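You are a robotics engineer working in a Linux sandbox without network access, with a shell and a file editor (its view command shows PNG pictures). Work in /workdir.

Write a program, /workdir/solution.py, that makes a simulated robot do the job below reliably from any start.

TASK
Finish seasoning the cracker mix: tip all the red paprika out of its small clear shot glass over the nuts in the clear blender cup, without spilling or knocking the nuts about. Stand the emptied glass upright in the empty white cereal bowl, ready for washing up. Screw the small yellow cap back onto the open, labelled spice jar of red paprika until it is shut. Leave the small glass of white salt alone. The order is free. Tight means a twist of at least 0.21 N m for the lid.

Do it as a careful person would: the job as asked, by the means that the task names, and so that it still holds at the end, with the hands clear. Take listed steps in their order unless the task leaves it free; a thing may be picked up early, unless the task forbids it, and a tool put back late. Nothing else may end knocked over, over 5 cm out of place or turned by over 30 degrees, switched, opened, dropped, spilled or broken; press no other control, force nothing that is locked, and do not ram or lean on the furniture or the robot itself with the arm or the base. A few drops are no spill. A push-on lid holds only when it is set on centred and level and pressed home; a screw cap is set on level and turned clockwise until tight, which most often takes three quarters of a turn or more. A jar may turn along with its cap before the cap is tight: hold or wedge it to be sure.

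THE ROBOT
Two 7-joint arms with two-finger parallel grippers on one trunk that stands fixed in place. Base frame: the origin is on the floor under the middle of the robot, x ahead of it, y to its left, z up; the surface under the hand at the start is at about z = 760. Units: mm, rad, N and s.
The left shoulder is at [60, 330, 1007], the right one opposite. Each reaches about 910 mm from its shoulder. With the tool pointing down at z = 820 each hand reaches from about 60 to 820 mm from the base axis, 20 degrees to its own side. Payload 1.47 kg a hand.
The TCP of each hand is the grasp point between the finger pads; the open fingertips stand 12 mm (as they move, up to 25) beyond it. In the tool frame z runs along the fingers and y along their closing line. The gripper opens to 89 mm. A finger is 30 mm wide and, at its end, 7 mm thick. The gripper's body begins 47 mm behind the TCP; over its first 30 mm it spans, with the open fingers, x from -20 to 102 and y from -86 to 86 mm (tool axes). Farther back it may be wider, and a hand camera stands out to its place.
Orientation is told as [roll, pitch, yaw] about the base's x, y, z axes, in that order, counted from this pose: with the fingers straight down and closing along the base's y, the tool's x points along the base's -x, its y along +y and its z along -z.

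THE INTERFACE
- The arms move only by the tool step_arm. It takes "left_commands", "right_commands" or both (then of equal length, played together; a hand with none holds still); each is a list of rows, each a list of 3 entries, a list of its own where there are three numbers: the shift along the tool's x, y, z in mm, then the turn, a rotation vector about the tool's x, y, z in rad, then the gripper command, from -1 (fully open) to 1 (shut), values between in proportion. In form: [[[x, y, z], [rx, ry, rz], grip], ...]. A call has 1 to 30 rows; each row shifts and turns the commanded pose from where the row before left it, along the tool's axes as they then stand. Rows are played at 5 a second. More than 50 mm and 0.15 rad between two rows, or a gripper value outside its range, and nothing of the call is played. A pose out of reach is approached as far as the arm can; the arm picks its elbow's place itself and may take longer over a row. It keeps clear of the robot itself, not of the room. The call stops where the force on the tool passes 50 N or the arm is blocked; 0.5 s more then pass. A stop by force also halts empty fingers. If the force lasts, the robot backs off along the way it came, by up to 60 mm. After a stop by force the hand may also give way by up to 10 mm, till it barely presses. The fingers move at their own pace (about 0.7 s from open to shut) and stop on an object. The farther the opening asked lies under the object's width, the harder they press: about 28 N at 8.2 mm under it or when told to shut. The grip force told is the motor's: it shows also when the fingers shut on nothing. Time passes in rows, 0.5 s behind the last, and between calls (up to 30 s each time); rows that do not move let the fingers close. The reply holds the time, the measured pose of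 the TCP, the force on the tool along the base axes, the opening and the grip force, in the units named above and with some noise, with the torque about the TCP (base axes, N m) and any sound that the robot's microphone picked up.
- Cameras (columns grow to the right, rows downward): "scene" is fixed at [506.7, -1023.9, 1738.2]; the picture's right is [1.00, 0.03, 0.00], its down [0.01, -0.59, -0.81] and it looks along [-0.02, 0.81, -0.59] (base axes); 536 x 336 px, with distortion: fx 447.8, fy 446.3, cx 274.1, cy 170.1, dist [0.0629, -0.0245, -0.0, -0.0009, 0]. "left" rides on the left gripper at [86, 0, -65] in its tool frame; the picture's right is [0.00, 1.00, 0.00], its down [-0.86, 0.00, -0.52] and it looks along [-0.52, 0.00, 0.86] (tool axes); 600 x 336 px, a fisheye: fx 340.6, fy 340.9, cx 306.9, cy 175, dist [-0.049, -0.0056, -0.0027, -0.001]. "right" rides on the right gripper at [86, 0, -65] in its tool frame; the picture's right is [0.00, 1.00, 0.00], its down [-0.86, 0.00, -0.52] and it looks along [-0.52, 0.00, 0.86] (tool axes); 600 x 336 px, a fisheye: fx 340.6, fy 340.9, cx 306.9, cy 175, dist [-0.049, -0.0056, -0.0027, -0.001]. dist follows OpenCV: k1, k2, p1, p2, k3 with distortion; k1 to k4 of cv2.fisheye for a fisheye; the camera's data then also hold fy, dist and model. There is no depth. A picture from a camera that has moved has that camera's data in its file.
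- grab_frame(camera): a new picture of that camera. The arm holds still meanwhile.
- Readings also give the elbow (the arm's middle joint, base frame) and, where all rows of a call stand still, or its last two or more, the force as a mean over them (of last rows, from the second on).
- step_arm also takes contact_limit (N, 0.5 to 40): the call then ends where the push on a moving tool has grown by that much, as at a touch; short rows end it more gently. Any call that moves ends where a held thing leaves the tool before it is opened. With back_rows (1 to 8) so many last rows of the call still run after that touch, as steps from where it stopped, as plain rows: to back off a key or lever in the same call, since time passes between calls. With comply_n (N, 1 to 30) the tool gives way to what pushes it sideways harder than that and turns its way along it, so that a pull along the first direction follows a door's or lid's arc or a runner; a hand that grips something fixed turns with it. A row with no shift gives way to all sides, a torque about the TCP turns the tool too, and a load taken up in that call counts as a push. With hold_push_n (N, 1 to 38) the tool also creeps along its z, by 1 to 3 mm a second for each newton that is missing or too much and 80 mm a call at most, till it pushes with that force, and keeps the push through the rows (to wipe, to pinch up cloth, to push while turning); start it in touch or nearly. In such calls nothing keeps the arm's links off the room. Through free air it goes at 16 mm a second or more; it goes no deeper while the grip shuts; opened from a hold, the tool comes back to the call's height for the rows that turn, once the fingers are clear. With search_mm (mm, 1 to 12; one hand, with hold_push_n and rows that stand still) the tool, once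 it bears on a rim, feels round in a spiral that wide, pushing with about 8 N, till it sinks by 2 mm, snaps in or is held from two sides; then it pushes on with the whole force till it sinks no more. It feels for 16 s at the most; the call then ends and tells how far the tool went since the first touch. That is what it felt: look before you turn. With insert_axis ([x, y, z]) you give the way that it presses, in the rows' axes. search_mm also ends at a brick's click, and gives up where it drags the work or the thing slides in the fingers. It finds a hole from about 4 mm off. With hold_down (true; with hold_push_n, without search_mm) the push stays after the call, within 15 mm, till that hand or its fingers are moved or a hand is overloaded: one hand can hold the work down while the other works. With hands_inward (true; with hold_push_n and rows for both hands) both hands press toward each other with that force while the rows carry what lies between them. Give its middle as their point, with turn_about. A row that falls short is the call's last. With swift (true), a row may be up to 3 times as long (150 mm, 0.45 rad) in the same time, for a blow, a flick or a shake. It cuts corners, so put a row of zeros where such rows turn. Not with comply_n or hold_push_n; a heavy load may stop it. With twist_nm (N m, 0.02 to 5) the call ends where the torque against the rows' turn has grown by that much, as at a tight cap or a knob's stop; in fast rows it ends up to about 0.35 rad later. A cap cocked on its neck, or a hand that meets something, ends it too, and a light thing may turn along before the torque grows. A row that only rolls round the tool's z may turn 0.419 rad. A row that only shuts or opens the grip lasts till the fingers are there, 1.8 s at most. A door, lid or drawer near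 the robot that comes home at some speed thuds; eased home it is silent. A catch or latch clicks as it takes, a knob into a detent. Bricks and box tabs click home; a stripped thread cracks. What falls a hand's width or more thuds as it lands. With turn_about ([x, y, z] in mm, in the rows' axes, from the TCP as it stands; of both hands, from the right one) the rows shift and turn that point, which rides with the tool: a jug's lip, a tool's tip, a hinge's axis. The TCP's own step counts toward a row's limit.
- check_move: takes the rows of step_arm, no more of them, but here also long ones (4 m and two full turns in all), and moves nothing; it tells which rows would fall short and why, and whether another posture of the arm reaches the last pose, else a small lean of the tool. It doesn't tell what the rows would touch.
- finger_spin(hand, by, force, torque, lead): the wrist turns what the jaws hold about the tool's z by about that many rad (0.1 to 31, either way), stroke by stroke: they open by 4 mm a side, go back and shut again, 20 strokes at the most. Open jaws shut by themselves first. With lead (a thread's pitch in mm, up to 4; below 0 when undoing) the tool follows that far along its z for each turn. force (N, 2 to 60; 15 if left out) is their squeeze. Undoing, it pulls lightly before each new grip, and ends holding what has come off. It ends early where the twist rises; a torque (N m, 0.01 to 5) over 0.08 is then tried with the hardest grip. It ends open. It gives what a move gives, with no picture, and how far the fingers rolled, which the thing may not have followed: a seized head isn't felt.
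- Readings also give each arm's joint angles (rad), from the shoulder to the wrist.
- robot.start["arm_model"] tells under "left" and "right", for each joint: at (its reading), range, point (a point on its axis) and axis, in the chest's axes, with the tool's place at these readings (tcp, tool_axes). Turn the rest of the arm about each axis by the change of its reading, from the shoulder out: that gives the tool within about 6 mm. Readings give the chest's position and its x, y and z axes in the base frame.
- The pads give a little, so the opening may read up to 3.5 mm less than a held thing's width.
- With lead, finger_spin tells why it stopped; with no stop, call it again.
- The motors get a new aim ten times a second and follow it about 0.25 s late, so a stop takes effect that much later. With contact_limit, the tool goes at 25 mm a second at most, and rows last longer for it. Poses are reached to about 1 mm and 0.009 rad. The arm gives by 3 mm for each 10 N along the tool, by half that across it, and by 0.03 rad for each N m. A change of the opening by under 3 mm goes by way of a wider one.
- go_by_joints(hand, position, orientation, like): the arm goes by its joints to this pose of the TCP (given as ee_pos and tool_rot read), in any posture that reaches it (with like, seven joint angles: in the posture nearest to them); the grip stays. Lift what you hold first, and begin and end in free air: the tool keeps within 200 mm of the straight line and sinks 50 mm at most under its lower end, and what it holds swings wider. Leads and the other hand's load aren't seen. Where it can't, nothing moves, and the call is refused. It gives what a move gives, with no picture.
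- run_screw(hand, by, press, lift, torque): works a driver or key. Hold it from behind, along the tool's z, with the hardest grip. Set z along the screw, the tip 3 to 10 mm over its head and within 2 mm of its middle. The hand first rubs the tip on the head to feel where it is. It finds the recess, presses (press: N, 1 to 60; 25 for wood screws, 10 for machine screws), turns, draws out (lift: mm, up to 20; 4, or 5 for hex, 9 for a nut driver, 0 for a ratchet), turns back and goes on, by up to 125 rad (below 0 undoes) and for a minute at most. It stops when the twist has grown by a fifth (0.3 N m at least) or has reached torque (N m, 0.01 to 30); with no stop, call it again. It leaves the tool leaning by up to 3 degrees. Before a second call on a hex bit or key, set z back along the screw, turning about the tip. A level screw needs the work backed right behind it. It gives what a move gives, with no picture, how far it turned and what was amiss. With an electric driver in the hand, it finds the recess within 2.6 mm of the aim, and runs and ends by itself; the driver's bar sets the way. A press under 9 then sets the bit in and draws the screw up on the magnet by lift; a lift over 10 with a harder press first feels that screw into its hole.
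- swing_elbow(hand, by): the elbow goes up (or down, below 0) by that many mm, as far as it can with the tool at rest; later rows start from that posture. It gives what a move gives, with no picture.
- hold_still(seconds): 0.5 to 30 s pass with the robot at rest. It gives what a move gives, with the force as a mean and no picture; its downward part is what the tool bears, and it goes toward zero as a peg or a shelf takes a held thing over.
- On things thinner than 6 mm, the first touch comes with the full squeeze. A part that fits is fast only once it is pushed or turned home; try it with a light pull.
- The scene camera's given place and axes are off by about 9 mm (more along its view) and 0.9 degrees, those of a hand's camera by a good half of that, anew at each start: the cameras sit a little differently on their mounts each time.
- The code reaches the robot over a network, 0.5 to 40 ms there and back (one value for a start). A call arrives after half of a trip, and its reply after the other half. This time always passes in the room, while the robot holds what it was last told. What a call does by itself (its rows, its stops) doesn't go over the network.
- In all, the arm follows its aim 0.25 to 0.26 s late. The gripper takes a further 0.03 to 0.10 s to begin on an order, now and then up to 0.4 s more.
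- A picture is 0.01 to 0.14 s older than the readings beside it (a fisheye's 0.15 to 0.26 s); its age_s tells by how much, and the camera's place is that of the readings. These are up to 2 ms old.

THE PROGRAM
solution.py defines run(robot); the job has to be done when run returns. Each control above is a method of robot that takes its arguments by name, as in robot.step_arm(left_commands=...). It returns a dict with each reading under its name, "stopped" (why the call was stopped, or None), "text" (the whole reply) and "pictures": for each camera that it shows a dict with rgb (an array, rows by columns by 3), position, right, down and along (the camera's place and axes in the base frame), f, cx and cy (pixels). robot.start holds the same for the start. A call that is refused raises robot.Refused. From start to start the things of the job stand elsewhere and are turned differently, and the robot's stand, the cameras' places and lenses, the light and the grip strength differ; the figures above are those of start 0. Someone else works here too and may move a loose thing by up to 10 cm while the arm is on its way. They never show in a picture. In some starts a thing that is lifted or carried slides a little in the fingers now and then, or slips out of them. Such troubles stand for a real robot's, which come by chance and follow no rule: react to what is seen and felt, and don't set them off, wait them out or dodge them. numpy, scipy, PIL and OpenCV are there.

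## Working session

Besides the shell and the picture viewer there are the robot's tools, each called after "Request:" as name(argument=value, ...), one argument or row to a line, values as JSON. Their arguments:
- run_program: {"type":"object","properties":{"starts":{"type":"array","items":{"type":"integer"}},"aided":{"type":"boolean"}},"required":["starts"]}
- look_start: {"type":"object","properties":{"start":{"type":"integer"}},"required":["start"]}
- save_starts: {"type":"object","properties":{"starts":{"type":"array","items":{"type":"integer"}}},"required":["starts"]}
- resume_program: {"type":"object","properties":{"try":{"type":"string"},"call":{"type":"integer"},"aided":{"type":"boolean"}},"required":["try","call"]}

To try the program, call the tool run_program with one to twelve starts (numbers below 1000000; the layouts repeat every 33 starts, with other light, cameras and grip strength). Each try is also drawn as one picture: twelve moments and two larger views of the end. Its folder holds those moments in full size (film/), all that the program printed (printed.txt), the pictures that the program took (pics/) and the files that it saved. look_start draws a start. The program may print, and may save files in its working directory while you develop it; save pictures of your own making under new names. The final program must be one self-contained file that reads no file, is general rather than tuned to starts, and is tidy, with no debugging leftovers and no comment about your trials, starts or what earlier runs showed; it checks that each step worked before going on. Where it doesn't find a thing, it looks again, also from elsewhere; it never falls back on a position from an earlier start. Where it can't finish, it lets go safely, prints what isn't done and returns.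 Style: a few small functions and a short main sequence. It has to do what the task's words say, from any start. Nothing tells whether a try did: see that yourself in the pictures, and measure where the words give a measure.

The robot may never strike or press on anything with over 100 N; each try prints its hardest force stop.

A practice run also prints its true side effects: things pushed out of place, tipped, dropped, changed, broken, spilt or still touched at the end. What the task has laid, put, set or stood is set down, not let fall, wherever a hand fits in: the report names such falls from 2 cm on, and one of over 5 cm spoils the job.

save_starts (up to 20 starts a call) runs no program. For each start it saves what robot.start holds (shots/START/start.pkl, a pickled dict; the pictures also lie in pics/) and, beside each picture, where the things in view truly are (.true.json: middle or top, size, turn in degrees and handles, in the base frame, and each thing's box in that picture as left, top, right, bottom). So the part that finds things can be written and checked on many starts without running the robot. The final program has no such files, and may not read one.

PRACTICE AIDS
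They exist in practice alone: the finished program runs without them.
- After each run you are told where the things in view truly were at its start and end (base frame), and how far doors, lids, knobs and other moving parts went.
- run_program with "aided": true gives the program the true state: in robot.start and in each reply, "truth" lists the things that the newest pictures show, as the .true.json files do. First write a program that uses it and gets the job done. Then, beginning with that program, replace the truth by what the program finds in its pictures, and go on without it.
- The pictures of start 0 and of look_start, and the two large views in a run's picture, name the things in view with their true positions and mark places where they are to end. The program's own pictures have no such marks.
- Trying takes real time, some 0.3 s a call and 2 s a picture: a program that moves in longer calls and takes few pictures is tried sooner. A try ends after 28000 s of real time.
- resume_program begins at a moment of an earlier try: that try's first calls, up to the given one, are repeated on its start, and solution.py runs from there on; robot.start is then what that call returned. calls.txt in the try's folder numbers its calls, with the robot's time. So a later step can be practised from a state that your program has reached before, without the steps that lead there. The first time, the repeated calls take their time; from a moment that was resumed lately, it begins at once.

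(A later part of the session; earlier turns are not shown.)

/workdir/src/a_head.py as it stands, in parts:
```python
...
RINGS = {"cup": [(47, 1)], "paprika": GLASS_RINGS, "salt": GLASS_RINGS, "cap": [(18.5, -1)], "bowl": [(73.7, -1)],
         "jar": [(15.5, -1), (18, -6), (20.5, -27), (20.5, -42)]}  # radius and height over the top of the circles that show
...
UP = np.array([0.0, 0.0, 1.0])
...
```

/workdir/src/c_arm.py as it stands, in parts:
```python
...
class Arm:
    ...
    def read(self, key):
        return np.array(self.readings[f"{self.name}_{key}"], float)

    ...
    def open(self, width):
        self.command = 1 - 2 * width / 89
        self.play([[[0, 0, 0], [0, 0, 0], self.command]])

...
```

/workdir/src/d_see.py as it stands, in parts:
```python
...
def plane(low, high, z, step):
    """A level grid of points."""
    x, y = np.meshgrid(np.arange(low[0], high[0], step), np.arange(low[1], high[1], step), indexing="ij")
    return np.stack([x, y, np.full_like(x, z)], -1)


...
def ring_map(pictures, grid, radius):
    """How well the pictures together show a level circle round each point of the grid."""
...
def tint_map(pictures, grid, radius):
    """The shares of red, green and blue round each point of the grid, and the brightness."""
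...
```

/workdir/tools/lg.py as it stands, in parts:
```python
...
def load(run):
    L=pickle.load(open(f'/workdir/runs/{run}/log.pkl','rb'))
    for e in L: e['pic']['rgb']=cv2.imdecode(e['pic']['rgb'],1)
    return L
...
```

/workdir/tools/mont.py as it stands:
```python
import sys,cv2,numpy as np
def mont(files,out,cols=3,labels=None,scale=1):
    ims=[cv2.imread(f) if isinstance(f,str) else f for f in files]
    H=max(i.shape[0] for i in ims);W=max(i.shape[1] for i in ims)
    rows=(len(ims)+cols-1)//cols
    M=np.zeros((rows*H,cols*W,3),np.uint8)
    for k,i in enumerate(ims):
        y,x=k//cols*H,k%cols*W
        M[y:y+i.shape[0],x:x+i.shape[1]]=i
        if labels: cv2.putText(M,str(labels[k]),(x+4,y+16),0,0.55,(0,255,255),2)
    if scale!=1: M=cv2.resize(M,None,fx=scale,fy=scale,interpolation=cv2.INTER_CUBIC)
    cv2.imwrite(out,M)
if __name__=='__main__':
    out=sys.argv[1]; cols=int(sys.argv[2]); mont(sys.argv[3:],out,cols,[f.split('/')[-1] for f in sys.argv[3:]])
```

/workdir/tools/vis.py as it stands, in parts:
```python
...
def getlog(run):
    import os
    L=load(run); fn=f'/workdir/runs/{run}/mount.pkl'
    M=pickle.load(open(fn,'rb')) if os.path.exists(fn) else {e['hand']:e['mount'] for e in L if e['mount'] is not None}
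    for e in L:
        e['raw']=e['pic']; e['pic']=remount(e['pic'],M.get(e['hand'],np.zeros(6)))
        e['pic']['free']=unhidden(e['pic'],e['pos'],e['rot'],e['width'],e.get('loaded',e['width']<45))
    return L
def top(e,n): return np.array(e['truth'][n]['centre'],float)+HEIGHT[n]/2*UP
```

```bash
cd /workdir; ls runs/017_start25; cut -c1-700 runs/017_start25/printed.txt; echo ======; cut -c1-700 runs/017_start0/printed.txt
```

```text
calls.txt
film
film.png
log.pkl
pics
printed.txt
solution.py
[58] found {'cap': (0.69, [-1.0, -1.0, 0.0]), 'bowl': (0.62, [-3.0, 0.5, 0.0]), 'salt': (0.46, [-1.5, 0.5, 0.0]), 'cup': (0.41, [2.0, -2.5, 0.0]), 'paprika': (0.39, [-2.0, 0.0, 0.0]), 'jar': (0.3, [-2.0, 0.5, 0.0])}
[87] #12 locate paprika ['sight', 'pick_glass'] score 0.35 shift 2.5 err [-0.5  2. ]
[89] #13 locate paprika ['sight', 'pick_glass'] score 0.37 shift 0.5 err [-1.  2.]
[98] #14 held paprika centre [-19.95   0.    24.81] lean 51 true [-18.45  -0.33  24.74] tilt 0 tool 55
[102] #15 locate cup ['sight', 'pour'] score 0.53 shift 1.0 err [ 1.  -2.5]
[104] #16 held paprika centre [-20.65   0.    23.42] lean 55 true [-19.01  -0.39  24.74] tilt 22 tool 33
[104] red 0.66
[104] pour az 135 10 35.0
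[111] #17 locate cup ['pour', 'season'] score 0.35 shift 3.2 err [0.  0.5]
[114] #18 locate cup ['pour', 'season'] score 0.41 shift 1.0 err [ 0.  -2.5]
[136] #19 held paprika centre [-18.52   0.    24.07] lean 53 true [-19.23   0.14  24.87] tilt 54 tool 0
[136] red 0.00
[141] #20 locate bowl ['sight', 'stand_in_bowl'] score 0.62 shift 2.8 err [-1.   2.5]
[144] #21 locate bowl ['sight', 'stand_in_bowl'] score 0.45 shift 1.0 err [0.  2.5]
[145] #22 held paprika centre [-19.02   0.    24.63] lean 51 true [-19.24  -0.01  25.06] tilt 1 tool 53
[151] set down [ 0.5 -1.4  1.2]
[156] #23 locate salt ['stand_in_bowl', 'season'] score 0.51 shift 0.5 err [-0.5  0.5]
Trouble: go_by_joints was refused: it found no way there; nothing moved
[156] at ['season:808', 'stand_in_bowl:617', 'park:428', 'travel:416', 'call:369'] []
[156] [(array([ 256. , -207.3,  989.8]), array(57.), array([ 0.88,  0.  ,  0.34,  2.21,  0.14,  0.35, -0.21])), (array([ 319.6, -540.2, 1079.8]), array(88.6), array([-0.69, -0.49,  0.  ,  2.18,  0.01,  1.45, -0.01]))] {'paprika': ([278.0, -284.0, 796.0], 0), 'cup': ([648.0, 101.0, 838.0], 0), 'bowl': ([278.0, -286.0, 794.0], 0), 'jar': ([238.0, 59.0, 810.0], 0), 'salt': ([569.0, 176.0, 816.0], 0), 'cap': ([420.0, 20.0, 769.0], 0)}
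[159] let go [(array([ 320.9,  539.9, 1080.2]), None), (array([ 319.6, -540.2, 1079.8]), None)]
[212] found {'cap': (0.71, [-1.0, -1.0, 0.0]), 'bowl': (0.63, [-3.0, 0.5, 0.0]), 'salt': (0.47, [-1.5, 0.5, 0.0]), 'cup': (0.4, [2.0, -2.5, 0.0]), 'jar': (0.29, [-3.5, 0.5, 0.0]), 'paprika': (0.16, [663.0, 70.5, -8.0])}
Trouble: the right arm was stopped: stopped in row 7 (right hand): the force on the tool passed its limit at 50 N (the readings are from after the stop); the commanded pose is now the measured one
[231] at ['season:804', 'pick_glass:535', 'approach:423', 'move:399'] ["right joints allow a turn about the tool's z of: [3.665, -3.665]", 'stops so far: 1, the hardest at 50 N', 'stopped in row 7 (right hand): the force on the tool passed its limit at 50 N (the readings are from after the stop); the commanded pose is now the measured one']
[231] [(array([ 320. ,  540.4, 1080.2]), array(57.), array([-0.69, -0.49,  0.01,  2.18,  0.  ,  1.45, -0.01])), (array([ 797. , -234.8,  969.8]), array(56.6), array([ 0.11,  0.55,  0.02,  1.59,  0.02,  0.31, -0.05]))] {'paprika': ([278.0, -284.0, 796.0], 0), 'cup': ([648.0, 101.0, 838.0], 0), 'bowl': ([278.0, -286.0, 794], 0), 'jar': ([238.0, 59.0, 810.0], 0), 'salt': ([569.0, 176.0, 816.0], 0), 'cap': ([420.0, 20.0, 769.0], 0)}
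[236] let go [(array([ 320. ,  540.3, 1080.2]), None), (array([ 320.2, -540.3, 1080.2]), None)]
[289] found {'cap': (0.72, [-1.0, -1.0, 0.0]), 'bowl': (0.62, [-3.0, 0.5, 0.0]), 'salt': (0.5, [-1.5, 0.5, 0.0]), 'cup': (0.43, [2.0, -2.5, 0.0]), 'jar': (0.31, [-3.5, 0.5, 0.0]), 'paprika': (0.17, [603.0, 261.0, -8.0])}
[309] #48 locate paprika ['sight', 'pick_glass'] score 0.17 shift 23.0 err [602. 238.]
Trouble: the paprika is not where it should be
[309] at ['season:804', 'pick_glass:536', 'sight:502'] ['stops so far: 1, the hardest at 50 N']
[309] [(array([ 320.5,  539.7, 1080.2]), array(57.), array([-0.69, -0.49,  0.01,  2.18,  0.01,  1.45, -0.  ])), (array([812. , -51.3, 959.2]), array(56.6), array([ 0.32,  0.75,  0.04,  1.48, -0.05, -0.04,  0.02]))] {'paprika': ([278.0, -284.0, 796.0], 0), 'cup': ([648.0, 101.0, 838.0], 0), 'bowl': ([278.0, -286.0, 794], 0), 'jar': ([238.0, 59.0, 810.0], 0), 'salt': ([569.0, 176.0, 816.0], 0), 'cap': ([420.0, 20.0, 769.0], 0)}
[314] let go [(array([ 320.5,  539.5, 1080.3]), None), (array([ 319.4, -540.3, 1080.1]), None)]
[367] found {'cap': (0.69, [-1.0, -1.0, 0.0]), 'bowl': (0.55, [-1.5, 0.5, 0.0]), 'salt': (0.47, [-1.5, 0.5, 0.0]), 'cup': (0.44, [2.0, -2.5, 0.0]), 'jar': (0.28, [-2.0, -1.0, 0.0]), 'paprika': (0.17, [603.0, 262.5, -8.0])}
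[387] #61 locate paprika ['sight', 'pick_glass'] score 0.18 shift 22.9 err [596.5 240.5]
Trouble: the paprika is not where it should be
[387] at ['season:804', 'pick_glass:536', 'sight:502'] ['stops so far: 1, the hardest at 50 N']
[387] [(array([ 319.9,  540.2, 1079.8]), array(57.), array([-0.69, -0.49,  0.01,  2.18,  0.  ,  1.45, -0.01])), (array([809.6, -50.6, 957.9]), array(56.6), array([ 0.34,  0.76,  0.01,  1.53, -0.05, -0.19,  0.04]))] {'paprika': ([278.0, -284.0, 796.0], 0), 'cup': ([648.0, 101.0, 838.0], 0), 'bowl': ([278.0, -286.0, 794], 0), 'jar': ([238.0, 59.0, 810.0], 0), 'salt': ([569.0, 176.0, 816.0], 0), 'cap': ([420.0, 20.0, 769.0], 0)}
[393] let go [(array([ 319.8,  540.2, 1079.9]), None), (array([ 319.5, -540.1, 1080. ]), None)]
[443] found {'cap': (0.72, [-1.0, -1.0, 0.0]), 'bowl': (0.63, [-3.0, 0.5, 0.0]), 'salt': (0.48, [-1.5, 0.5, 0.0]), 'cup': (0.4, [2.0, -4.0, 0.0]), 'jar': (0.3, [-2.0, 0.5, 0.0])}
[464] #74 locate cap ['sight', 'pick_cap'] score 0.57 shift 1.1 err [-0.5  0. ]
[468] #75 locate cap ['sight', 'pick_cap'] score 0.56 shift 0.0 err [-0.5  0. ]
[475] #76 held cap centre [-0.51  0.   18.1 ] lean 0 true [-0.18 -0.64 16.9 ] tilt 0 tool 0
[483] holder right 30.0 [ 1.4  0.4  0.3  2.7 -2.   1.5  3. ]
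[484] #77 locate jar ['sight', 'hold_jar'] score 0.32 shift 1.6 err [-1.5 -1. ]
[487] #78 locate jar ['sight', 'hold_jar'] score 0.29 shift 2.1 err [-3.  -2.5]
[496] #79 locate jar ['sight', 'seat_cap'] score 0.29 shift 1.0 err [-0.5  0. ]
[498] #80 held cap centre [ 0.15  0.   17.34] lean -1 true [-0.45  0.04 17.  ] tilt 0 tool 0
[505] touch [ 0.7  0.1 14.9] 6.554065294228963
[545] #81 held cap centre [ 0.54  0.   17.5 ] lean -1 true [ 0.03 -0.07 17.2 ] tilt 0 tool 0
[545] turned 255.0 3.699418333545509 -0.02333333333333335
[556] tighten -0.0 [0.   0.24 0.29 0.3  0.36] [ 0.   -0.01  0.35] [ 0.   -0.01 -0.35]
[566] #82 locate cap ['sight', 'close_jar'] score 0.52 shift 1.6 err [-2.  -1.5]
Not done: stand the glass in the bowl
======
[59] found {'cap': (0.72, [-0.5, -1.0, 0.0]), 'bowl': (0.67, [-1.0, 2.0, 0.0]), 'salt': (0.44, [-1.0, 0.5, 0.0]), 'cup': (0.35, [4.0, -2.5, 0.0]), 'jar': (0.28, [-2.5, -1.0, 0.0])}
Trouble: not found: paprika
[59] at [] []
[59] [(array([ 320.7,  539.6, 1080.6]), array(88.6), array([-0.69, -0.49,  0.01,  2.17,  0.01,  1.45, -0.  ])), (array([ 319.2, -540.2, 1080.2]), array(88.7), array([-0.69, -0.49,  0.01,  2.18,  0.01,  1.45, -0.01]))] {'paprika': ([894.0, 123.0, 788.0], 0), 'cup': ([748.0, 101.0, 838.0], 0), 'bowl': ([387.0, -163.0, 794], 0), 'jar': ([333.0, 167.0, 810.0], 0), 'cap': ([520.0, 20.0, 769.0], 0), 'salt': ([669.0, 176.0, 816.0], 0)}
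[59] let go [(array([ 320.7,  539.6, 1080.6]), None), (array([ 319.2, -540.2, 1080.2]), None)]
[133] found {'cap': (0.7, [-0.5, -1.0, 0.0]), 'bowl': (0.66, [-1.0, 0.5, 0.0]), 'salt': (0.42, [-1.0, 0.5, 0.0]), 'cup': (0.38, [2.5, -4.0, 0.0]), 'jar': (0.3, [0.5, 0.5, 0.0])}
Trouble: not found: paprika
[133] at [] []
[133] [(array([ 320.3,  540.1, 1080.3]), array(88.6), array([-0.69, -0.48,  0.01,  2.17,  0.01,  1.46, -0.  ])), (array([ 318.9, -539.5, 1080.3]), array(88.7), array([-0.69, -0.49,  0.01,  2.18,  0.01,  1.45,  0.  ]))] {'paprika': ([894.0, 123.0, 788.0], 0), 'cup': ([748.0, 101.0, 838.0], 0), 'bowl': ([387.0, -163.0, 794], 0), 'jar': ([333.0, 167.0, 810.0], 0), 'cap': ([520.0, 20.0, 769.0], 0), 'salt': ([669.0, 176.0, 816.0], 0)}
[133] let go [(array([ 320.3,  540.1, 1080.3]), None), (array([ 318.9, -539.5, 1080.3]), None)]
[199] found {'cap': (0.71, [-0.5, -1.0, 0.0]), 'bowl': (0.67, [-1.0, 2.0, 0.0]), 'salt': (0.44, [-1.0, 0.5, 0.0]), 'cup': (0.31, [2.5, -4.0, 0.0]), 'jar': (0.27, [-1.0, 0.5, 0.0]), 'paprika': (0.25, [0.5, -0.5, 0.0])}
[220] #36 locate paprika ['sight', 'pick_glass'] score 0.36 shift 2.5 err [-1.5  1. ]
[223] #37 locate paprika ['sight', 'pick_glass'] score 0.40 shift 0.5 err [-2.  1.]
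[233] #38 held paprika centre [-25.34   0.    21.31] lean 54 true [-33.18  -0.45  29.28] tilt 2 tool 60
[238] #39 locate cup ['sight', 'pour'] score 0.49 shift 2.2 err [ 0.5 -3. ]
[239] #40 held paprika centre [-25.18   0.    21.54] lean 54 true [-33.7   -0.52  30.22] tilt 26 tool 33
[239] red 0.74
[239] pour az 135 10 35.0
[246] #41 locate cup ['pour', 'season'] score 0.32 shift 3.2 err [-0.5  0. ]
[250] #42 locate cup ['pour', 'season'] score 0.37 shift 1.4 err [-0.5 -2. ]
[272] #43 held paprika centre [-22.52   0.    24.9 ] lean 44 true [-28.14  -1.18  32.66] tilt 45 tool 0
[272] red 0.00
[276] #44 locate bowl ['sight', 'stand_in_bowl'] score 0.63 shift 0.0 err [-1.  2.]
[279] #45 locate bowl ['sight', 'stand_in_bowl'] score 0.48 shift 1.0 err [0. 2.]
[280] #46 held paprika centre [-21.58   0.    24.9 ] lean 41 true [-26.53  -0.95  33.72] tilt 5 tool 44
[287] set down [-0.4  0.1 10.5]
[292] #47 locate salt ['stand_in_bowl', 'season'] score 0.54 shift 2.5 err [-1.   0.5]
[301] #48 locate cap ['sight', 'pick_cap'] score 0.56 shift 0.5 err [-0.5 -0.5]
[304] #49 locate cap ['sight', 'pick_cap'] score 0.56 shift 0.0 err [-0.5 -0.5]
[313] #50 held cap centre [-0.8  0.  17.4] lean -1 true [ 0.05  0.12 16.7 ] tilt 0 tool 0
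[322]   no hold at 0.0
[323] holder right 10.0 [ 1.3  0.7  0.1  2.1 -1.8  1.4  2.7]
[324] #51 locate jar ['sight', 'hold_jar'] score 0.31 shift 1.8 err [ 0. -1.]
[327] #52 locate jar ['sight', 'hold_jar'] score 0.28 shift 2.2 err [-2. -2.]
[338] #53 locate jar ['sight', 'seat_cap'] score 0.26 shift 1.1 err [-1.  -1.5]
[340] #54 held cap centre [-0.71  0.   18.31] lean -1 true [ 0.39 -0.3  16.8 ] tilt 0 tool 0
[347] touch [ 0.3   1.55 14.6 ] 5.279186596765385
[392] #55 held cap centre [ 0.39  0.   18.16] lean -1 true [ 1.09  0.51 17.3 ] tilt 0 tool 0
[392] turned 254.0 3.133684999771617 -0.02500000000000001
[403] tighten 0.01 [0.   0.26 0.27 0.3  0.31] [0.01 0.08 0.33] [ 0.03 -0.01 -0.31]
[414] #56 locate cap ['sight', 'close_jar'] score 0.49 shift 1.1 err [-1.  -1.5]
Done
```

```bash
cd /workdir; cat tools/vis.py; cat tools/lg.py; cat tools/v8.py; cat tools/mock.py; python3 tools/lg.py 017_start0 0 12
```

```text
import sys,pickle,time; sys.path[:0]=['/workdir/tools']
for f in ('a_head','b_cam','d_see'): exec(open(f'/workdir/src/{f}.py').read())
from lg import load
from mont import mont
np.set_printoptions(suppress=True,linewidth=220,precision=2)
def getlog(run):
    import os
    L=load(run); fn=f'/workdir/runs/{run}/mount.pkl'
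    M=pickle.load(open(fn,'rb')) if os.path.exists(fn) else {e['hand']:e['mount'] for e in L if e['mount'] is not None}
    for e in L:
        e['raw']=e['pic']; e['pic']=remount(e['pic'],M.get(e['hand'],np.zeros(6)))
        e['pic']['free']=unhidden(e['pic'],e['pos'],e['rot'],e['width'],e.get('loaded',e['width']<45))
    return L
def top(e,n): return np.array(e['truth'][n]['centre'],float)+HEIGHT[n]/2*UP
import pickle,cv2,numpy as np,sys
def load(run):
    L=pickle.load(open(f'/workdir/runs/{run}/log.pkl','rb'))
    for e in L: e['pic']['rgb']=cv2.imdecode(e['pic']['rgb'],1)
    return L
if __name__=='__main__':
    sys.path.insert(0,'/workdir/tools'); from mont import mont
    L=load(sys.argv[1]); a=int(sys.argv[2]) if len(sys.argv)>2 else 0; b=int(sys.argv[3]) if len(sys.argv)>3 else 99
    for i,e in list(enumerate(L))[a:b]: print(i,e['time'],e['hand'],e['tag'][:2],e['pos'],{k:v['centre'] for k,v in e['truth'].items() if k in('bowl','paprika','cap')})
    mont([e['pic']['rgb'][...,::-1] for e in L[a:b]],'/workdir/view/a.png',3,[f"{i} {e['tag'][0]} {e['tag'][1]}" for i,e in list(enumerate(L))[a:b]])
exec(open('/workdir/tools/vis.py').read())
NM={'pick_glass':'paprika','pour':'cup','stand_in_bowl':'bowl','pick_cap':'cap','hold_jar':'jar'}
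for run in sys.argv[1:]:
    L=getlog(run); S=[e for e in L if e['tag'][0]=='survey'][:12]; t=time.time()
    th=find_all([e['pic'] for e in S]); print(run,{n:(SCORES[n],(p-top(S[-1],n)).round(1).tolist()) for n,p in th.items()},round(time.time()-t,1))
    for i,e in enumerate(L):
        n=NM.get(e['tag'][1]) if e['tag'][0]=='sight' else 'jar' if e['tag'][0]=='hold_jar' else None
        if n:
            c=top(e,n); p,s=locate([e['pic']],n,c,120 if n in('cup','bowl') else 12)
            far=[locate([e['pic']],n,c+50*heading(a),12)[1] for a in range(6)]
            print('  ',i,n,round(s,2),(p-c)[:2],'else',round(max(far),2))
        if e['tag'][0]=='stand_in_bowl': print('   stand',locate([e['pic']],'salt',top(e,'bowl')-4*UP,25),top(e,'paprika'))
        if e['tag'][0]=='pour' or e['tag'][:2]==['sight','pour']:
            tp,l=fit_held(e['pic'],e['pos'],e['rot'],'paprika',np.array([6,0,-2.8]),np.radians(45)); print('   held',tp,np.degrees(l).round(),red_share(e['pic'],e['pos'],e['rot'],tp,l).round(3))
"""dry run with a kinematic stand-in, to catch python errors"""
import sys,os; sys.path[:0]=['/workdir','/workdir/tools']
import solution as S, numpy as np, pickle
from scipy.spatial.transform import Rotation as Ro
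from plans import layout
s=int(sys.argv[1]); _,TH=layout(s); start=pickle.load(open(f'/workdir/shots/{s}/start.pkl','rb')); os.chdir('/tmp')
class R:
    class Refused(Exception): pass
    def __init__(m):
        m.start=start; m.r={k:v for k,v in start.items() if k!='pictures'}; m.r.update(stopped=None,text='')
    def pose(m,h): return np.array(m.r[h+'_ee_pos'],float),Ro.from_euler('xyz',m.r[h+'_tool_rot']).as_matrix()@S.FINGERS_DOWN
    def set(m,h,p,R): m.r[h+'_ee_pos']=list(p); m.r[h+'_tool_rot']=list(Ro.from_matrix(R@S.FINGERS_DOWN).as_euler('xyz'))
    def step_arm(m,**k):
        m.r['stopped']=None; m.r['time_s']+=1
        for h in('left','right'):
            rows=k.get(h+'_commands',[]); assert len(rows)<=30
            for i,(d,w,g) in enumerate(rows):
                assert np.linalg.norm(d)<=50 and np.linalg.norm(w)<=.15 and -1<=g<=1
                p,R=m.pose(h); m.set(h,p+R@d,R@Ro.from_rotvec(w).as_matrix()); m.r[h+'_grip_width']=max(40,(1-g)*44.5)
                if k.get('contact_limit',9)<5 and i>13: m.r['stopped']='touch'; break
                if abs(w[2]-.04)<1e-9: m.r[h+'_torque']=[0,0,m.r[h+'_torque'][2]+.2]
        return dict(m.r)
    def go_by_joints(m,hand,position,orientation,like=None): m.r[hand+'_ee_pos']=position; m.r[hand+'_tool_rot']=orientation; m.r['stopped']=None; return dict(m.r)
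    def hold_still(m,seconds): m.r['stopped']=None; return dict(m.r)
    def check_move(m,**k): return dict(text='every row is in reach')
    def grab_frame(m,camera):
        p,R=m.pose(camera); q=dict(start['pictures'][camera],position=p+R@[86,0,-65],right=R[:,1],down=R@[-.857,0,-.515],along=R@[-.515,0,.857]); return dict(m.r,pictures={camera:q})
pre='_' if hasattr(S,'_locate') else ''
def wrap(name,f):
    o=getattr(S,pre+name if hasattr(S,pre+name) else name)
    def g(*a,**k):
        if name not in done: done.add(name); o(*a,**k)
        return f(*a,**k)
    setattr(S,pre+name if hasattr(S,pre+name) else name,g)
done={'calibrate','find_all'}
wrap('calibrate',lambda p:np.zeros(6)); wrap('find_all',lambda *p:dict(TH)); wrap('locate',lambda p,n,near,r:(near,1.)); RED=[0,1]; wrap('red_share',lambda *a:RED.pop())
wrap('fit' if pre else 'fit_held',lambda p,a,b,n,t,l:(t,l))
if pre: S.SCORES.update({n:1 for n in TH})
S.run(R())
0 6.2 left ['survey', 'run'] [ 480.1  169.7 1079.7] {'paprika': [894.0, 123.0, 788.0], 'bowl': [387.0, -163.0, 794], 'cap': [520.0, 20.0, 769.0]}
1 10.2 left ['survey', 'run'] [ 419.6   35.1 1099.8] {'paprika': [894.0, 123.0, 788.0], 'bowl': [387.0, -163.0, 794.0], 'cap': [520.0, 20.0, 769.0]}
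2 13.0 left ['survey', 'run'] [ 330.   175.  1100.3] {'paprika': [894.0, 123.0, 788.0], 'bowl': [387.0, -163.0, 794], 'cap': [520.0, 20.0, 769.0]}
3 15.5 left ['survey', 'run'] [ 360.5  344.9 1080.1] {'paprika': [894.0, 123.0, 788.0], 'bowl': [387.0, -163.0, 794], 'cap': [520.0, 20.0, 769.0]}
4 19.5 left ['survey', 'run'] [ 719.9  120.5 1039.9] {'paprika': [894.0, 123.0, 788.0], 'bowl': [387.0, -163.0, 794], 'cap': [520.0, 20.0, 769.0]}
5 25.1 left ['survey', 'run'] [ 610.2  249.6 1040.4] {'paprika': [894.0, 123.0, 788.0], 'bowl': [387.0, -163.0, 794], 'cap': [520.0, 20.0, 769.0]}
6 38.2 right ['survey', 'run'] [ 480.   -59.9 1079.6] {'paprika': [894.0, 123.0, 788.0], 'bowl': [387.0, -163.0, 794.0], 'cap': [520.0, 20.0, 769.0]}
7 42.1 right ['survey', 'run'] [ 420.4   74.8 1099.8] {'paprika': [894.0, 123.0, 788.0], 'bowl': [387.0, -163.0, 794.0], 'cap': [520.0, 20.0, 769.0]}
8 45.1 right ['survey', 'run'] [ 330.   -64.8 1100. ] {'paprika': [894.0, 123.0, 788.0], 'bowl': [387.0, -163.0, 794.0], 'cap': [520.0, 20.0, 769.0]}
9 47.8 right ['survey', 'run'] [ 360.2 -235.  1080.2] {'paprika': [894.0, 123.0, 788.0], 'bowl': [387.0, -163.0, 794.0], 'cap': [520.0, 20.0, 769.0]}
10 51.2 right ['survey', 'run'] [ 720.5  -10.  1039.9] {'paprika': [894.0, 123.0, 788.0], 'bowl': [387.0, -163.0, 794], 'cap': [520.0, 20.0, 769.0]}
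11 56.1 right ['survey', 'run'] [ 609.8 -140.4 1040.5] {'paprika': [894.0, 123.0, 788.0], 'bowl': [387.0, -163.0, 794], 'cap': [520.0, 20.0, 769.0]}
```

View /workdir/view/a.png

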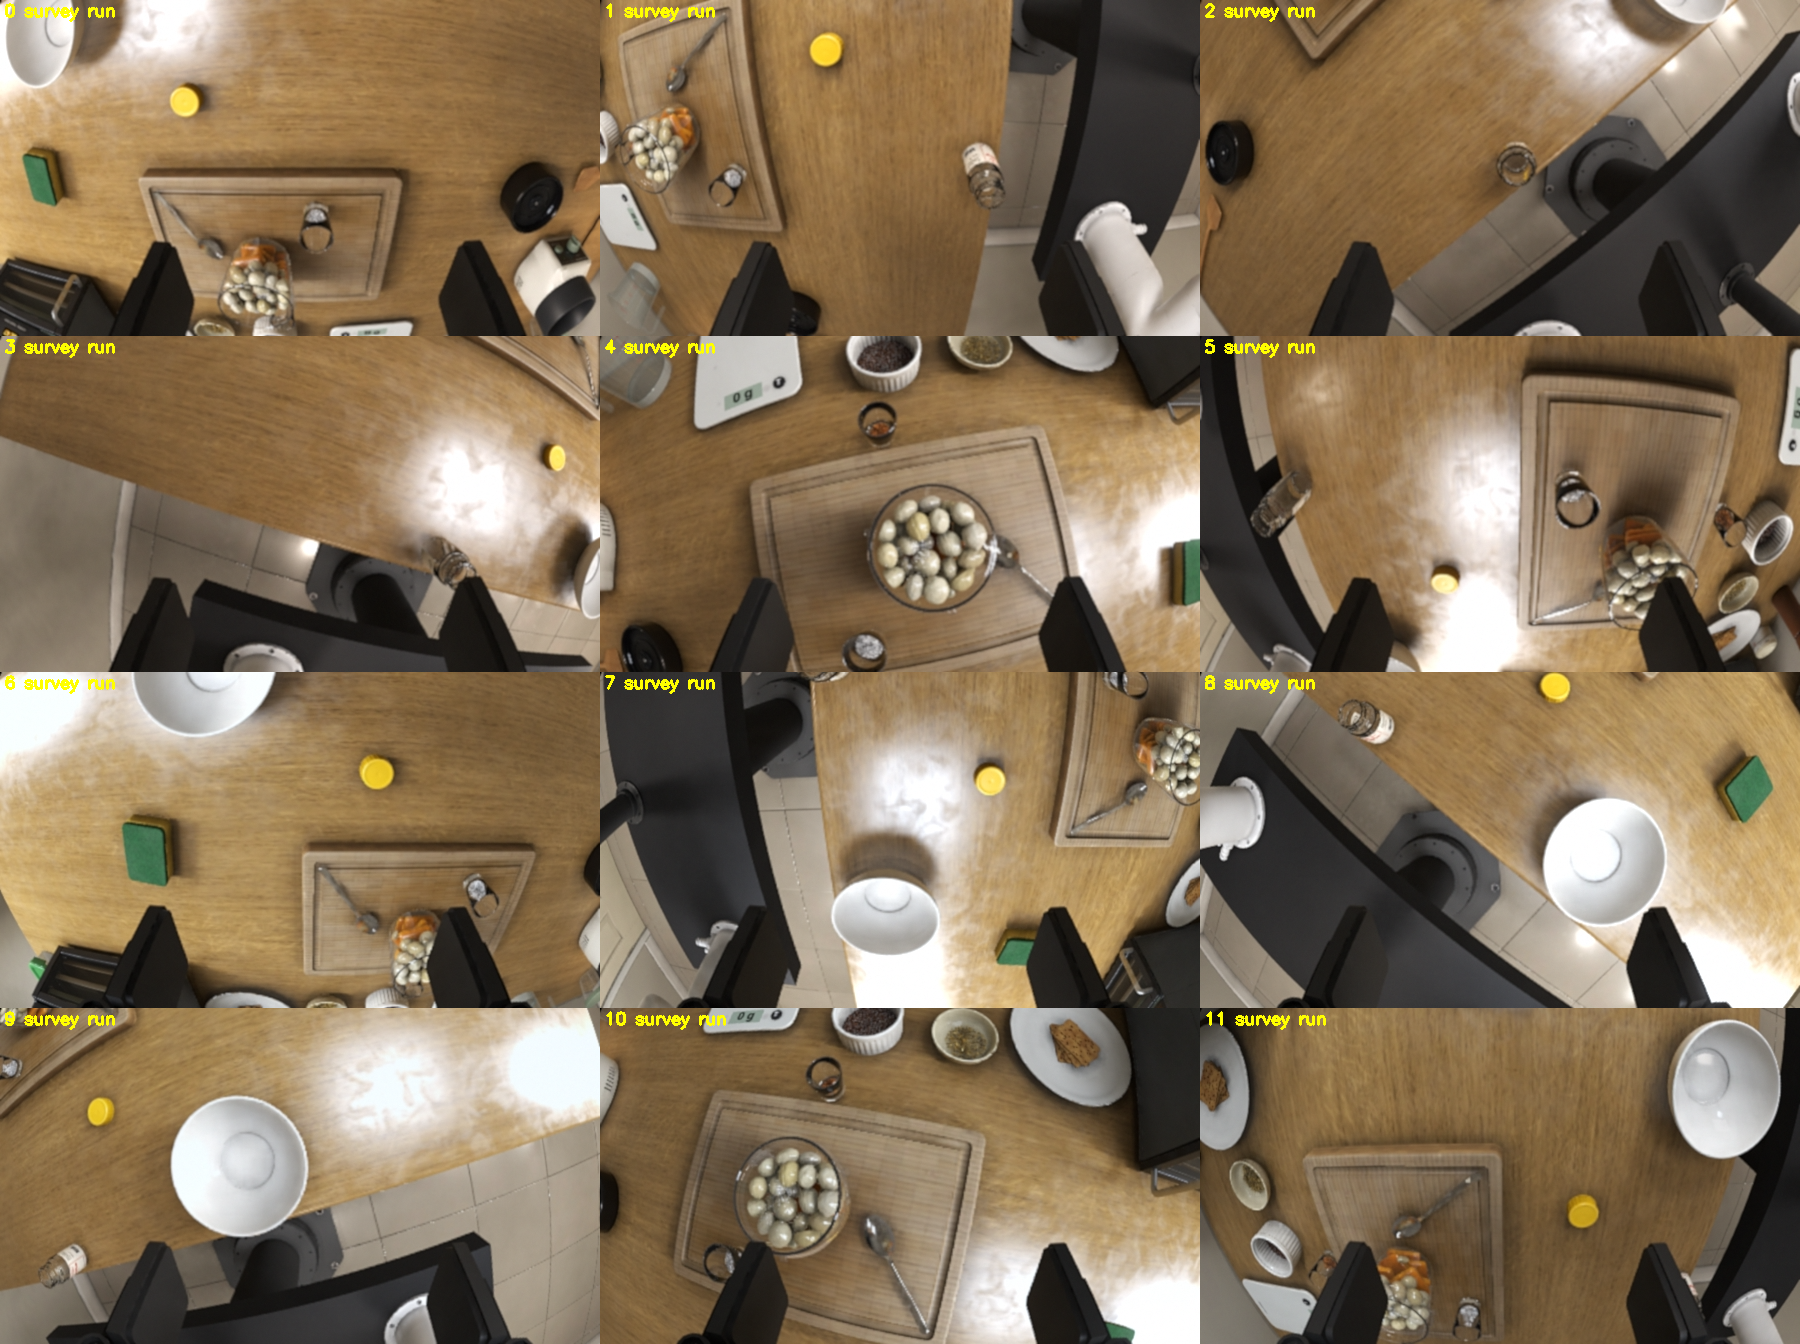

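View /workdir/runs/017_start25/film.png

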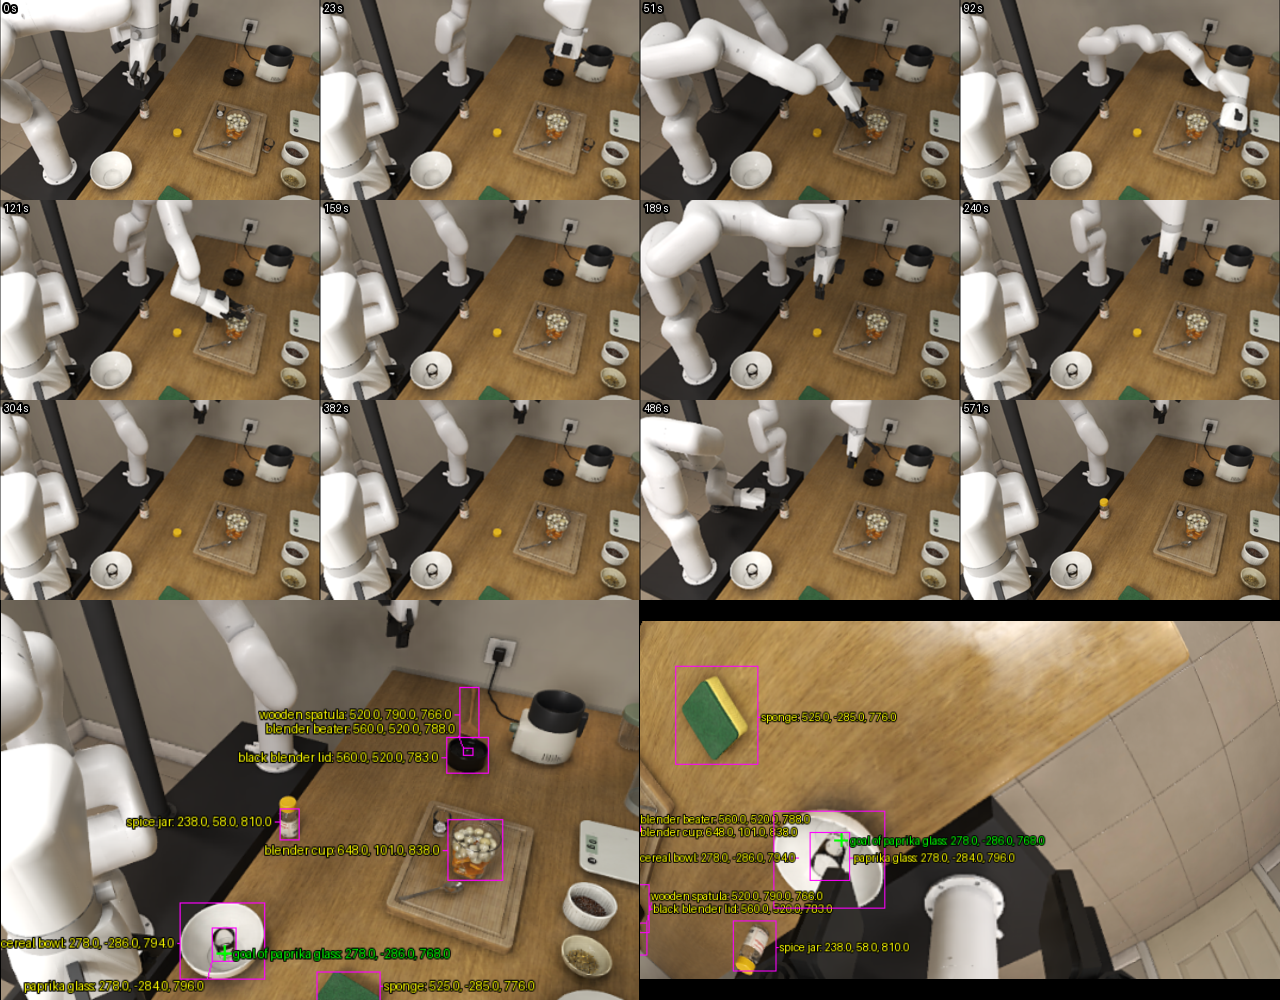

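```bash
cd /workdir; cat > tools/v11.py <<'E'
exec(open('/workdir/tools/vis.py').read())
import glob,os
for run in sys.argv[1:]:
    L=getlog(run); S=[e for e in L if e['tag'][0]=='survey']
    for k in range(0,len(S)-11,12):
        P=[e['pic'] for e in S[k:k+12]]; o=[]
        for n in ('paprika','salt'):
            c=top(S[k+11],n); g=plane(c-40,c+40,c[2],1.5)
            ring=np.mean([ring_map(P,g+h*UP,r) for r,h in RINGS[n]],0)*(np.linalg.norm(g-c,axis=-1)<5)
            i=np.unravel_index(ring.argmax(),ring.shape)
            r,gr,b,v=[a[i] for a in tint_map(P,g-40*UP,8)]
            o.append(f'{n} {c} ring {ring.max():.2f} r-b {r-b:.3f} r-g {r-gr:.3f} v {v:.0f}')
        print(run,k,*o)
E
python3 tools/v11.py 017_start0 017_start25 017_start20 016_start8 017_start2 017_start9 017_start14 016_start11 016_start5
```

```text
017_start0 0 paprika [894. 123. 816.] ring 0.25 r-b 0.129 r-g 0.064 v 107 salt [669. 176. 844.] ring 0.44 r-b 0.007 r-g 0.006 v 132
017_start0 12 paprika [894. 123. 816.] ring 0.26 r-b 0.123 r-g 0.062 v 102 salt [669. 176. 844.] ring 0.42 r-b 0.009 r-g 0.007 v 130
017_start0 24 paprika [894. 123. 816.] ring 0.32 r-b 0.144 r-g 0.075 v 96 salt [669. 176. 844.] ring 0.44 r-b 0.010 r-g 0.008 v 129
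017_start25 0 paprika [793.  88. 816.] ring 0.40 r-b 0.267 r-g 0.153 v 70 salt [569. 176. 844.] ring 0.46 r-b 0.027 r-g 0.010 v 101
017_start25 12 paprika [ 278. -284.  824.] ring 0.38 r-b 0.001 r-g -0.007 v 202 salt [569. 176. 844.] ring 0.47 r-b 0.025 r-g 0.009 v 98
017_start25 24 paprika [ 278. -284.  824.] ring 0.36 r-b 0.030 r-g 0.010 v 171 salt [569. 176. 844.] ring 0.50 r-b 0.024 r-g 0.009 v 110
017_start25 36 paprika [ 278. -284.  824.] ring 0.21 r-b 0.076 r-g 0.036 v 139 salt [569. 176. 844.] ring 0.46 r-b 0.025 r-g 0.008 v 102
017_start25 48 paprika [ 278. -284.  824.] ring 0.35 r-b 0.012 r-g 0.001 v 187 salt [569. 176. 844.] ring 0.48 r-b 0.024 r-g 0.009 v 100
017_start20 0 paprika [848. -14. 816.] ring 0.41 r-b 0.346 r-g 0.207 v 69 salt [619. 176. 844.] ring 0.44 r-b 0.027 r-g 0.014 v 113
016_start8 0 paprika [895. -47. 816.] ring 0.33 r-b 0.215 r-g 0.121 v 77 salt [669. 126. 844.] ring 0.42 r-b 0.001 r-g 0.001 v 124
017_start2 0 paprika [791.  97. 844.] ring 0.33 r-b 0.267 r-g 0.146 v 66 salt [619. 126. 844.] ring 0.46 r-b 0.027 r-g 0.007 v 99
017_start9 0 paprika [755.   2. 844.] ring 0.49 r-b 0.290 r-g 0.170 v 68 salt [619. 176. 844.] ring 0.43 r-b 0.021 r-g 0.010 v 100
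017_start14 0 paprika [789. -81. 844.] ring 0.41 r-b 0.281 r-g 0.153 v 55 salt [619. 126. 844.] ring 0.43 r-b -0.010 r-g -0.013 v 96
016_start11 0 paprika [719. 285. 844.] ring 0.38 r-b 0.294 r-g 0.169 v 58 salt [569. 226. 844.] ring 0.51 r-b 0.013 r-g 0.003 v 112
016_start5 0 paprika [759. -26. 844.] ring 0.46 r-b 0.231 r-g 0.129 v 74 salt [619. 176. 844.] ring 0.45 r-b -0.001 r-g -0.005 v 104
```

```bash
cd /workdir; ls runs; python3 - <<'E'
import json,glob
for s in (0,1,2,25):
    for f in sorted(glob.glob(f'/workdir/shots/{s}/pics/*scene*.true.json')):
        T=json.load(open(f)); T=T if isinstance(T,list) else T.get('things',T)
        print(s,[(t['name'],t.get('centre',t.get('top')),t.get('size')) for t in T])
E
```

```text
003_start25
004_start24
005_start0
006_start0
007_start6
008_start6
009_start6
010_start24
011_start0
011_start1
012_start0
012_start25
012_start3
012_start7
013_start2
014_start11
014_start3
014_start7
014_start8
015_start11
015_start5
015_start8
016_start11
016_start5
016_start8
017_start0
017_start14
017_start2
017_start20
017_start25
017_start9
0 [('paprika glass', [894.0, 123.0, 788.0], [41.0, 40.0, 56.0]), ('blender cup', [748.0, 101.0, 838.0], [101.0, 104.0, 100.0]), ('bowl', [387.0, -163.0, 768.0], [54.0, 54.0]), ('spice jar', [333.0, 167.0, 810.0], [43.0, 43.0, 100.0]), ('cereal bowl', [387.0, -163.0, 794.0], [150.0, 148.0, 68.0]), ('lid', [520.0, 20.0, 769.0], [39.0, 39.0, 18.0])]
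1 [('paprika glass', [662.0, 289.0, 816.0], [41.0, 40.0, 56.0]), ('blender cup', [698.0, 151.0, 838.0], [101.0, 104.0, 100.0]), ('bowl', [436.0, -64.0, 768.0], [54.0, 54.0]), ('spice jar', [495.0, 187.0, 810.0], [43.0, 43.0, 100.0])]
2 [('paprika glass', [791.0, 97.0, 816.0], [41.0, 40.0, 56.0]), ('blender cup', [698.0, 51.0, 838.0], [101.0, 104.0, 100.0]), ('bowl', [361.0, -394.0, 768.0], [54.0, 54.0]), ('spice jar', [315.0, 142.0, 810.0], [43.0, 43.0, 100.0])]
25 [('paprika glass', [793.0, 88.0, 788.0], [41.0, 40.0, 56.0]), ('blender cup', [648.0, 101.0, 838.0], [101.0, 104.0, 100.0]), ('bowl', [278.0, -286.0, 768.0], [54.0, 54.0]), ('spice jar', [238.0, 59.0, 810.0], [43.0, 43.0, 100.0]), ('macadamia nut', [618.0, 103.0, 867.0], [22.0, 20.0, 18.0]), ('macadamia nut', [624.0, 119.0, 865.0], [21.0, 14.0, 14.0]), ('cereal bowl', [278.0, -286.0, 794.0], [150.0, 148.0, 68.0]), ('salt glass', [569.0, 176.0, 816.0], [41.0, 40.0, 56.0]), ('macadamia nut', [636.0, 133.0, 861.0], [16.0, 14.0, 16.0]), ('macadamia nut', [641.0, 106.0, 860.0], [23.0, 21.0, 18.0]), ('macadamia nut', [638.0, 68.0, 862.0], [23.0, 18.0, 16.0]), ('macadamia nut', [653.0, 136.0, 864.0], [20.0, 16.0, 15.0]), ('lid', [420.0, 20.0, 769.0], [39.0, 39.0, 18.0]), ('macadamia nut', [654.0, 64.0, 871.0], [21.0, 19.0, 18.0]), ('macadamia nut', [652.0, 84.0, 862.0], [23.0, 18.0, 17.0]), ('macadamia nut', [658.0, 117.0, 861.0], [17.0, 15.0, 14.0])]
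```

```bash
cd /workdir; for r in runs/01[3-7]*; do echo "== $r"; grep -h "held" $r/printed.txt | cut -c1-140; done; cat tools/v10.py
```

```text
== runs/013_start2
== runs/014_start11
== runs/014_start3
== runs/014_start7
== runs/014_start8
== runs/015_start11
== runs/015_start5
== runs/015_start8
== runs/016_start11
[102] #14 held paprika centre [-12.48   0.    15.72] lean 46 true [-13.04  -0.19  17.65] tilt 0 tool 45
[108] #16 held paprika centre [-14.55   0.    16.82] lean 45 true [-12.93   0.04  18.31] tilt 12 tool 33
[140] #17 held paprika centre [-11.42   0.    16.36] lean 44 true [-12.78   0.09  18.23] tilt 44 tool 0
[150] #20 held paprika centre [-10.08   0.    12.84] lean 43 true [-13.2   -0.3   18.54] tilt 1 tool 44
[182] #24 held cap centre [-1.95  0.   18.22] lean -1 true [-0.64 -0.08 17.3 ] tilt 0 tool 0
[207] #28 held cap centre [-0.07  0.   21.46] lean -2 true [-0.06  0.38 22.4 ] tilt 0 tool 0
stopped in row 5 (left hand): it sank and bears again, or is held from two sides; the commanded pose is now the measured one
[262] #29 held cap centre [ 1.78  0.   17.  ] lean -2 true [ 2.23 -0.19 17.21] tilt 0 tool 0
== runs/016_start5
[107] #14 held paprika centre [-16.55   0.    20.69] lean 43 true [-13.44  -0.38  17.67] tilt 1 tool 45
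[112] #16 held paprika centre [-6.65  0.    8.51] lean 44 true [-13.49  -0.24  17.7 ] tilt 12 tool 33
[143] #17 held paprika centre [-5.67  0.   10.37] lean 42 true [-12.43  -1.07  17.78] tilt 42 tool 0
[154] #20 held paprika centre [-14.19   0.    18.31] lean 44 true [-12.88  -0.93  17.86] tilt 2 tool 42
[185] #24 held cap centre [ 0.24  0.   16.99] lean 0 true [-0.79 -0.09 17.  ] tilt 0 tool 0
[210] #28 held cap centre [-1.04  0.   14.58] lean -1 true [-0.94  0.51 14.3 ] tilt 0 tool 0
[259] #29 held cap centre [ 1.84  0.   16.33] lean -2 true [-0.22 -0.46 17.7 ] tilt 0 tool 0
== runs/016_start8
[103] #14 held paprika centre [-26.35   0.    24.54] lean 57 true [-24.46  -0.3   22.03] tilt 0 tool 60
[109] #16 held paprika centre [-25.76   0.    24.43] lean 57 true [-24.64   0.23  22.02] tilt 27 tool 33
[141] #17 held paprika centre [-22.4    0.    29.88] lean 44 true [-18.55  -1.96  26.76] tilt 44 tool 0
[150] #20 held paprika centre [-23.63   0.    30.23] lean 46 true [-19.29  -1.24  26.74] tilt 4 tool 44
[184] #24 held cap centre [-0.91  0.   18.62] lean 1 true [-0.7  -0.12 17.1 ] tilt 0 tool 0
[208] #28 held cap centre [ 1.33  0.   25.61] lean -3 true [ 0.23 -0.03 27.1 ] tilt 1 tool 0
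[256] #29 held cap centre [ 0.39  0.   17.  ] lean -1 true [ 0.33 -0.36 17.1 ] tilt 0 tool 0
== runs/017_start0
[233] #38 held paprika centre [-25.34   0.    21.31] lean 54 true [-33.18  -0.45  29.28] tilt 2 tool 60
[239] #40 held paprika centre [-25.18   0.    21.54] lean 54 true [-33.7   -0.52  30.22] tilt 26 tool 33
[272] #43 held paprika centre [-22.52   0.    24.9 ] lean 44 true [-28.14  -1.18  32.66] tilt 45 tool 0
[280] #46 held paprika centre [-21.58   0.    24.9 ] lean 41 true [-26.53  -0.95  33.72] tilt 5 tool 44
[313] #50 held cap centre [-0.8  0.  17.4] lean -1 true [ 0.05  0.12 16.7 ] tilt 0 tool 0
[340] #54 held cap centre [-0.71  0.   18.31] lean -1 true [ 0.39 -0.3  16.8 ] tilt 0 tool 0
[392] #55 held cap centre [ 0.39  0.   18.16] lean -1 true [ 1.09  0.51 17.3 ] tilt 0 tool 0
== runs/017_start14
[96] #14 held paprika centre [-14.72   0.    17.64] lean 43 true [-14.19  -0.84  17.07] tilt 1 tool 45
[102] #16 held paprika centre [-14.86   0.    17.36] lean 43 true [-13.58   0.3   16.81] tilt 12 tool 33
[135] #19 held paprika centre [-12.38   0.    15.88] lean 42 true [-12.17  -1.19  19.19] tilt 41 tool 0
[143] #22 held paprika centre [-10.38   0.    17.9 ] lean 36 true [-10.97  -2.05  20.34] tilt 6 tool 42
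[172] #26 held cap centre [-0.18  0.   13.45] lean -1 true [ 0.9  -0.19 12.6 ] tilt 0 tool 0
[195] #30 held cap centre [-0.13  0.   13.2 ] lean -1 true [ 0.8  -0.46 13.1 ] tilt 0 tool 0
[240] #31 held cap centre [ 0.13  0.   17.25] lean -1 true [ 0.88  0.51 16.9 ] tilt 0 tool 0
== runs/017_start2
[100] #14 held paprika centre [-16.33   0.    16.72] lean 45 true [-16.37   0.98  20.99] tilt 2 tool 45
[105] #16 held paprika centre [-15.52   0.    17.65] lean 43 true [-17.46   0.72  21.1 ] tilt 12 tool 33
[136] #19 held paprika centre [-14.07   0.    18.99] lean 38 true [-14.74   1.73  21.98] tilt 36 tool 0
[146] #22 held paprika centre [-13.1    0.    19.72] lean 36 true [-14.18   1.71  22.04] tilt 4 tool 38
[182] #26 held cap centre [ 0.42  0.   17.76] lean 0 true [ 0.49 -0.11 17.6 ] tilt 0 tool 0
[206] #30 held cap centre [ 0.56  0.   17.26] lean -2 true [ 0.72 -0.13 17.  ] tilt 0 tool 0
[254] #31 held cap centre [ 0.5   0.   17.41] lean -2 true [ 0.96  0.32 17.1 ] tilt 0 tool 0
== runs/017_start20
[100] #14 held paprika centre [-21.17   0.    22.69] lean 54 true [-20.62   0.2   23.24] tilt 0 tool 55
[106] #16 held paprika centre [-21.25   0.    22.58] lean 54 true [-21.2    0.33  23.3 ] tilt 22 tool 33
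[138] #19 held paprika centre [-20.17   0.    23.19] lean 54 true [-20.41   0.19  23.3 ] tilt 55 tool 0
[146] #22 held paprika centre [-20.66   0.    22.57] lean 55 true [-20.73   0.19  23.  ] tilt 1 tool 54
[177] #26 held cap centre [-0.08  0.   17.62] lean 0 true [ 0.5   0.04 17.3 ] tilt 0 tool 0
[201] #30 held cap centre [-0.39  0.   17.36] lean -3 true [-0.13 -0.22 16.9 ] tilt 1 tool 0
[248] #31 held cap centre [ 0.15  0.   16.74] lean -2 true [-0.59  0.2  17.6 ] tilt 0 tool 0
== runs/017_start25
[98] #14 held paprika centre [-19.95   0.    24.81] lean 51 true [-18.45  -0.33  24.74] tilt 0 tool 55
[104] #16 held paprika centre [-20.65   0.    23.42] lean 55 true [-19.01  -0.39  24.74] tilt 22 tool 33
[136] #19 held paprika centre [-18.52   0.    24.07] lean 53 true [-19.23   0.14  24.87] tilt 54 tool 0
[145] #22 held paprika centre [-19.02   0.    24.63] lean 51 true [-19.24  -0.01  25.06] tilt 1 tool 53
[475] #76 held cap centre [-0.51  0.   18.1 ] lean 0 true [-0.18 -0.64 16.9 ] tilt 0 tool 0
[498] #80 held cap centre [ 0.15  0.   17.34] lean -1 true [-0.45  0.04 17.  ] tilt 0 tool 0
[545] #81 held cap centre [ 0.54  0.   17.5 ] lean -1 true [ 0.03 -0.07 17.2 ] tilt 0 tool 0
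== runs/017_start9
[98] #14 held paprika centre [-22.24   0.    23.84] lean 57 true [-20.61  -0.11  24.12] tilt 0 tool 55
[104] #16 held paprika centre [-21.09   0.    26.6 ] lean 51 true [-20.62   0.28  24.31] tilt 22 tool 33
[137] #19 held paprika centre [-21.58   0.    25.98] lean 53 true [-21.07   0.08  24.86] tilt 55 tool 0
[146] #22 held paprika centre [-22.08   0.    25.5 ] lean 53 true [-21.21  -0.36  25.28] tilt 2 tool 53
[181] #26 held cap centre [ 0.21  0.   17.46] lean -2 true [-0.45  0.53 17.2 ] tilt 0 tool 0
[205] #30 held cap centre [ 0.21  0.   17.21] lean -2 true [-0.15 -0.36 16.8 ] tilt 0 tool 0
[252] #31 held cap centre [ 0.34  0.   16.99] lean -2 true [-0.91 -0.45 17.1 ] tilt 0 tool 0
exec(open('/workdir/tools/vis.py').read())
D=[]
for run in sys.argv[1:]:
    S={}
    for e in getlog(run):
        for n in('paprika','cap'):
            t=e['truth'].get(n)
            if not t or np.linalg.norm(np.array(t['centre'])-e['pos'])>40 or e['width']>45 or t['time']<e['time']-2: continue
            tl=np.degrees(np.arccos(np.clip(-e['rot'][2,2],-1,1))); c=e['rot'].T@(np.array(t['centre'])-e['pos'])
            S.setdefault(n,[]).append((e,c,tl,t['tilt']))
    D+=[(run,n,v) for n,v in S.items()]
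for run,n,v in D:
    e=v[0][0]; tp,l=(e['top'],e['lean']) if e.get('top') is not None else ((np.array([6,0,-2.8]),np.radians(45)) if n=='paprika' else (np.array([0,0,8.]),0.)); o=''
    for e,c,tl,tilt in v:
        tp,l=fit_held(e['pic'],e['pos'],e['rot'],n,tp,l); d=tp-glass_axes(l)[0]*HEIGHT[n]/2-c
        dl=min((np.degrees(l)-tl-tilt,np.degrees(l)-tl+tilt),key=abs); o+=f' | {d[0]:4.1f} {d[2]:4.1f} {dl:3.0f}°'
        if n=='paprika':
            up,out=glass_axes(l); g=plane((-9,-9),(9.1,9.1),0,.25); r,gr,b=np.moveaxis(sample(e['pic'],e['pos']+(tp-42*up+g[...,:1]*out+g[...,1:2]*[0,1,0])@e['rot'].T)[0],-1,0)
            o+=f' r{np.mean(r-gr>.17*(r+gr+b)):.2f}/{np.mean(r-gr>.2*(r+gr+b)):.2f}'
    print(run,n,o)
```

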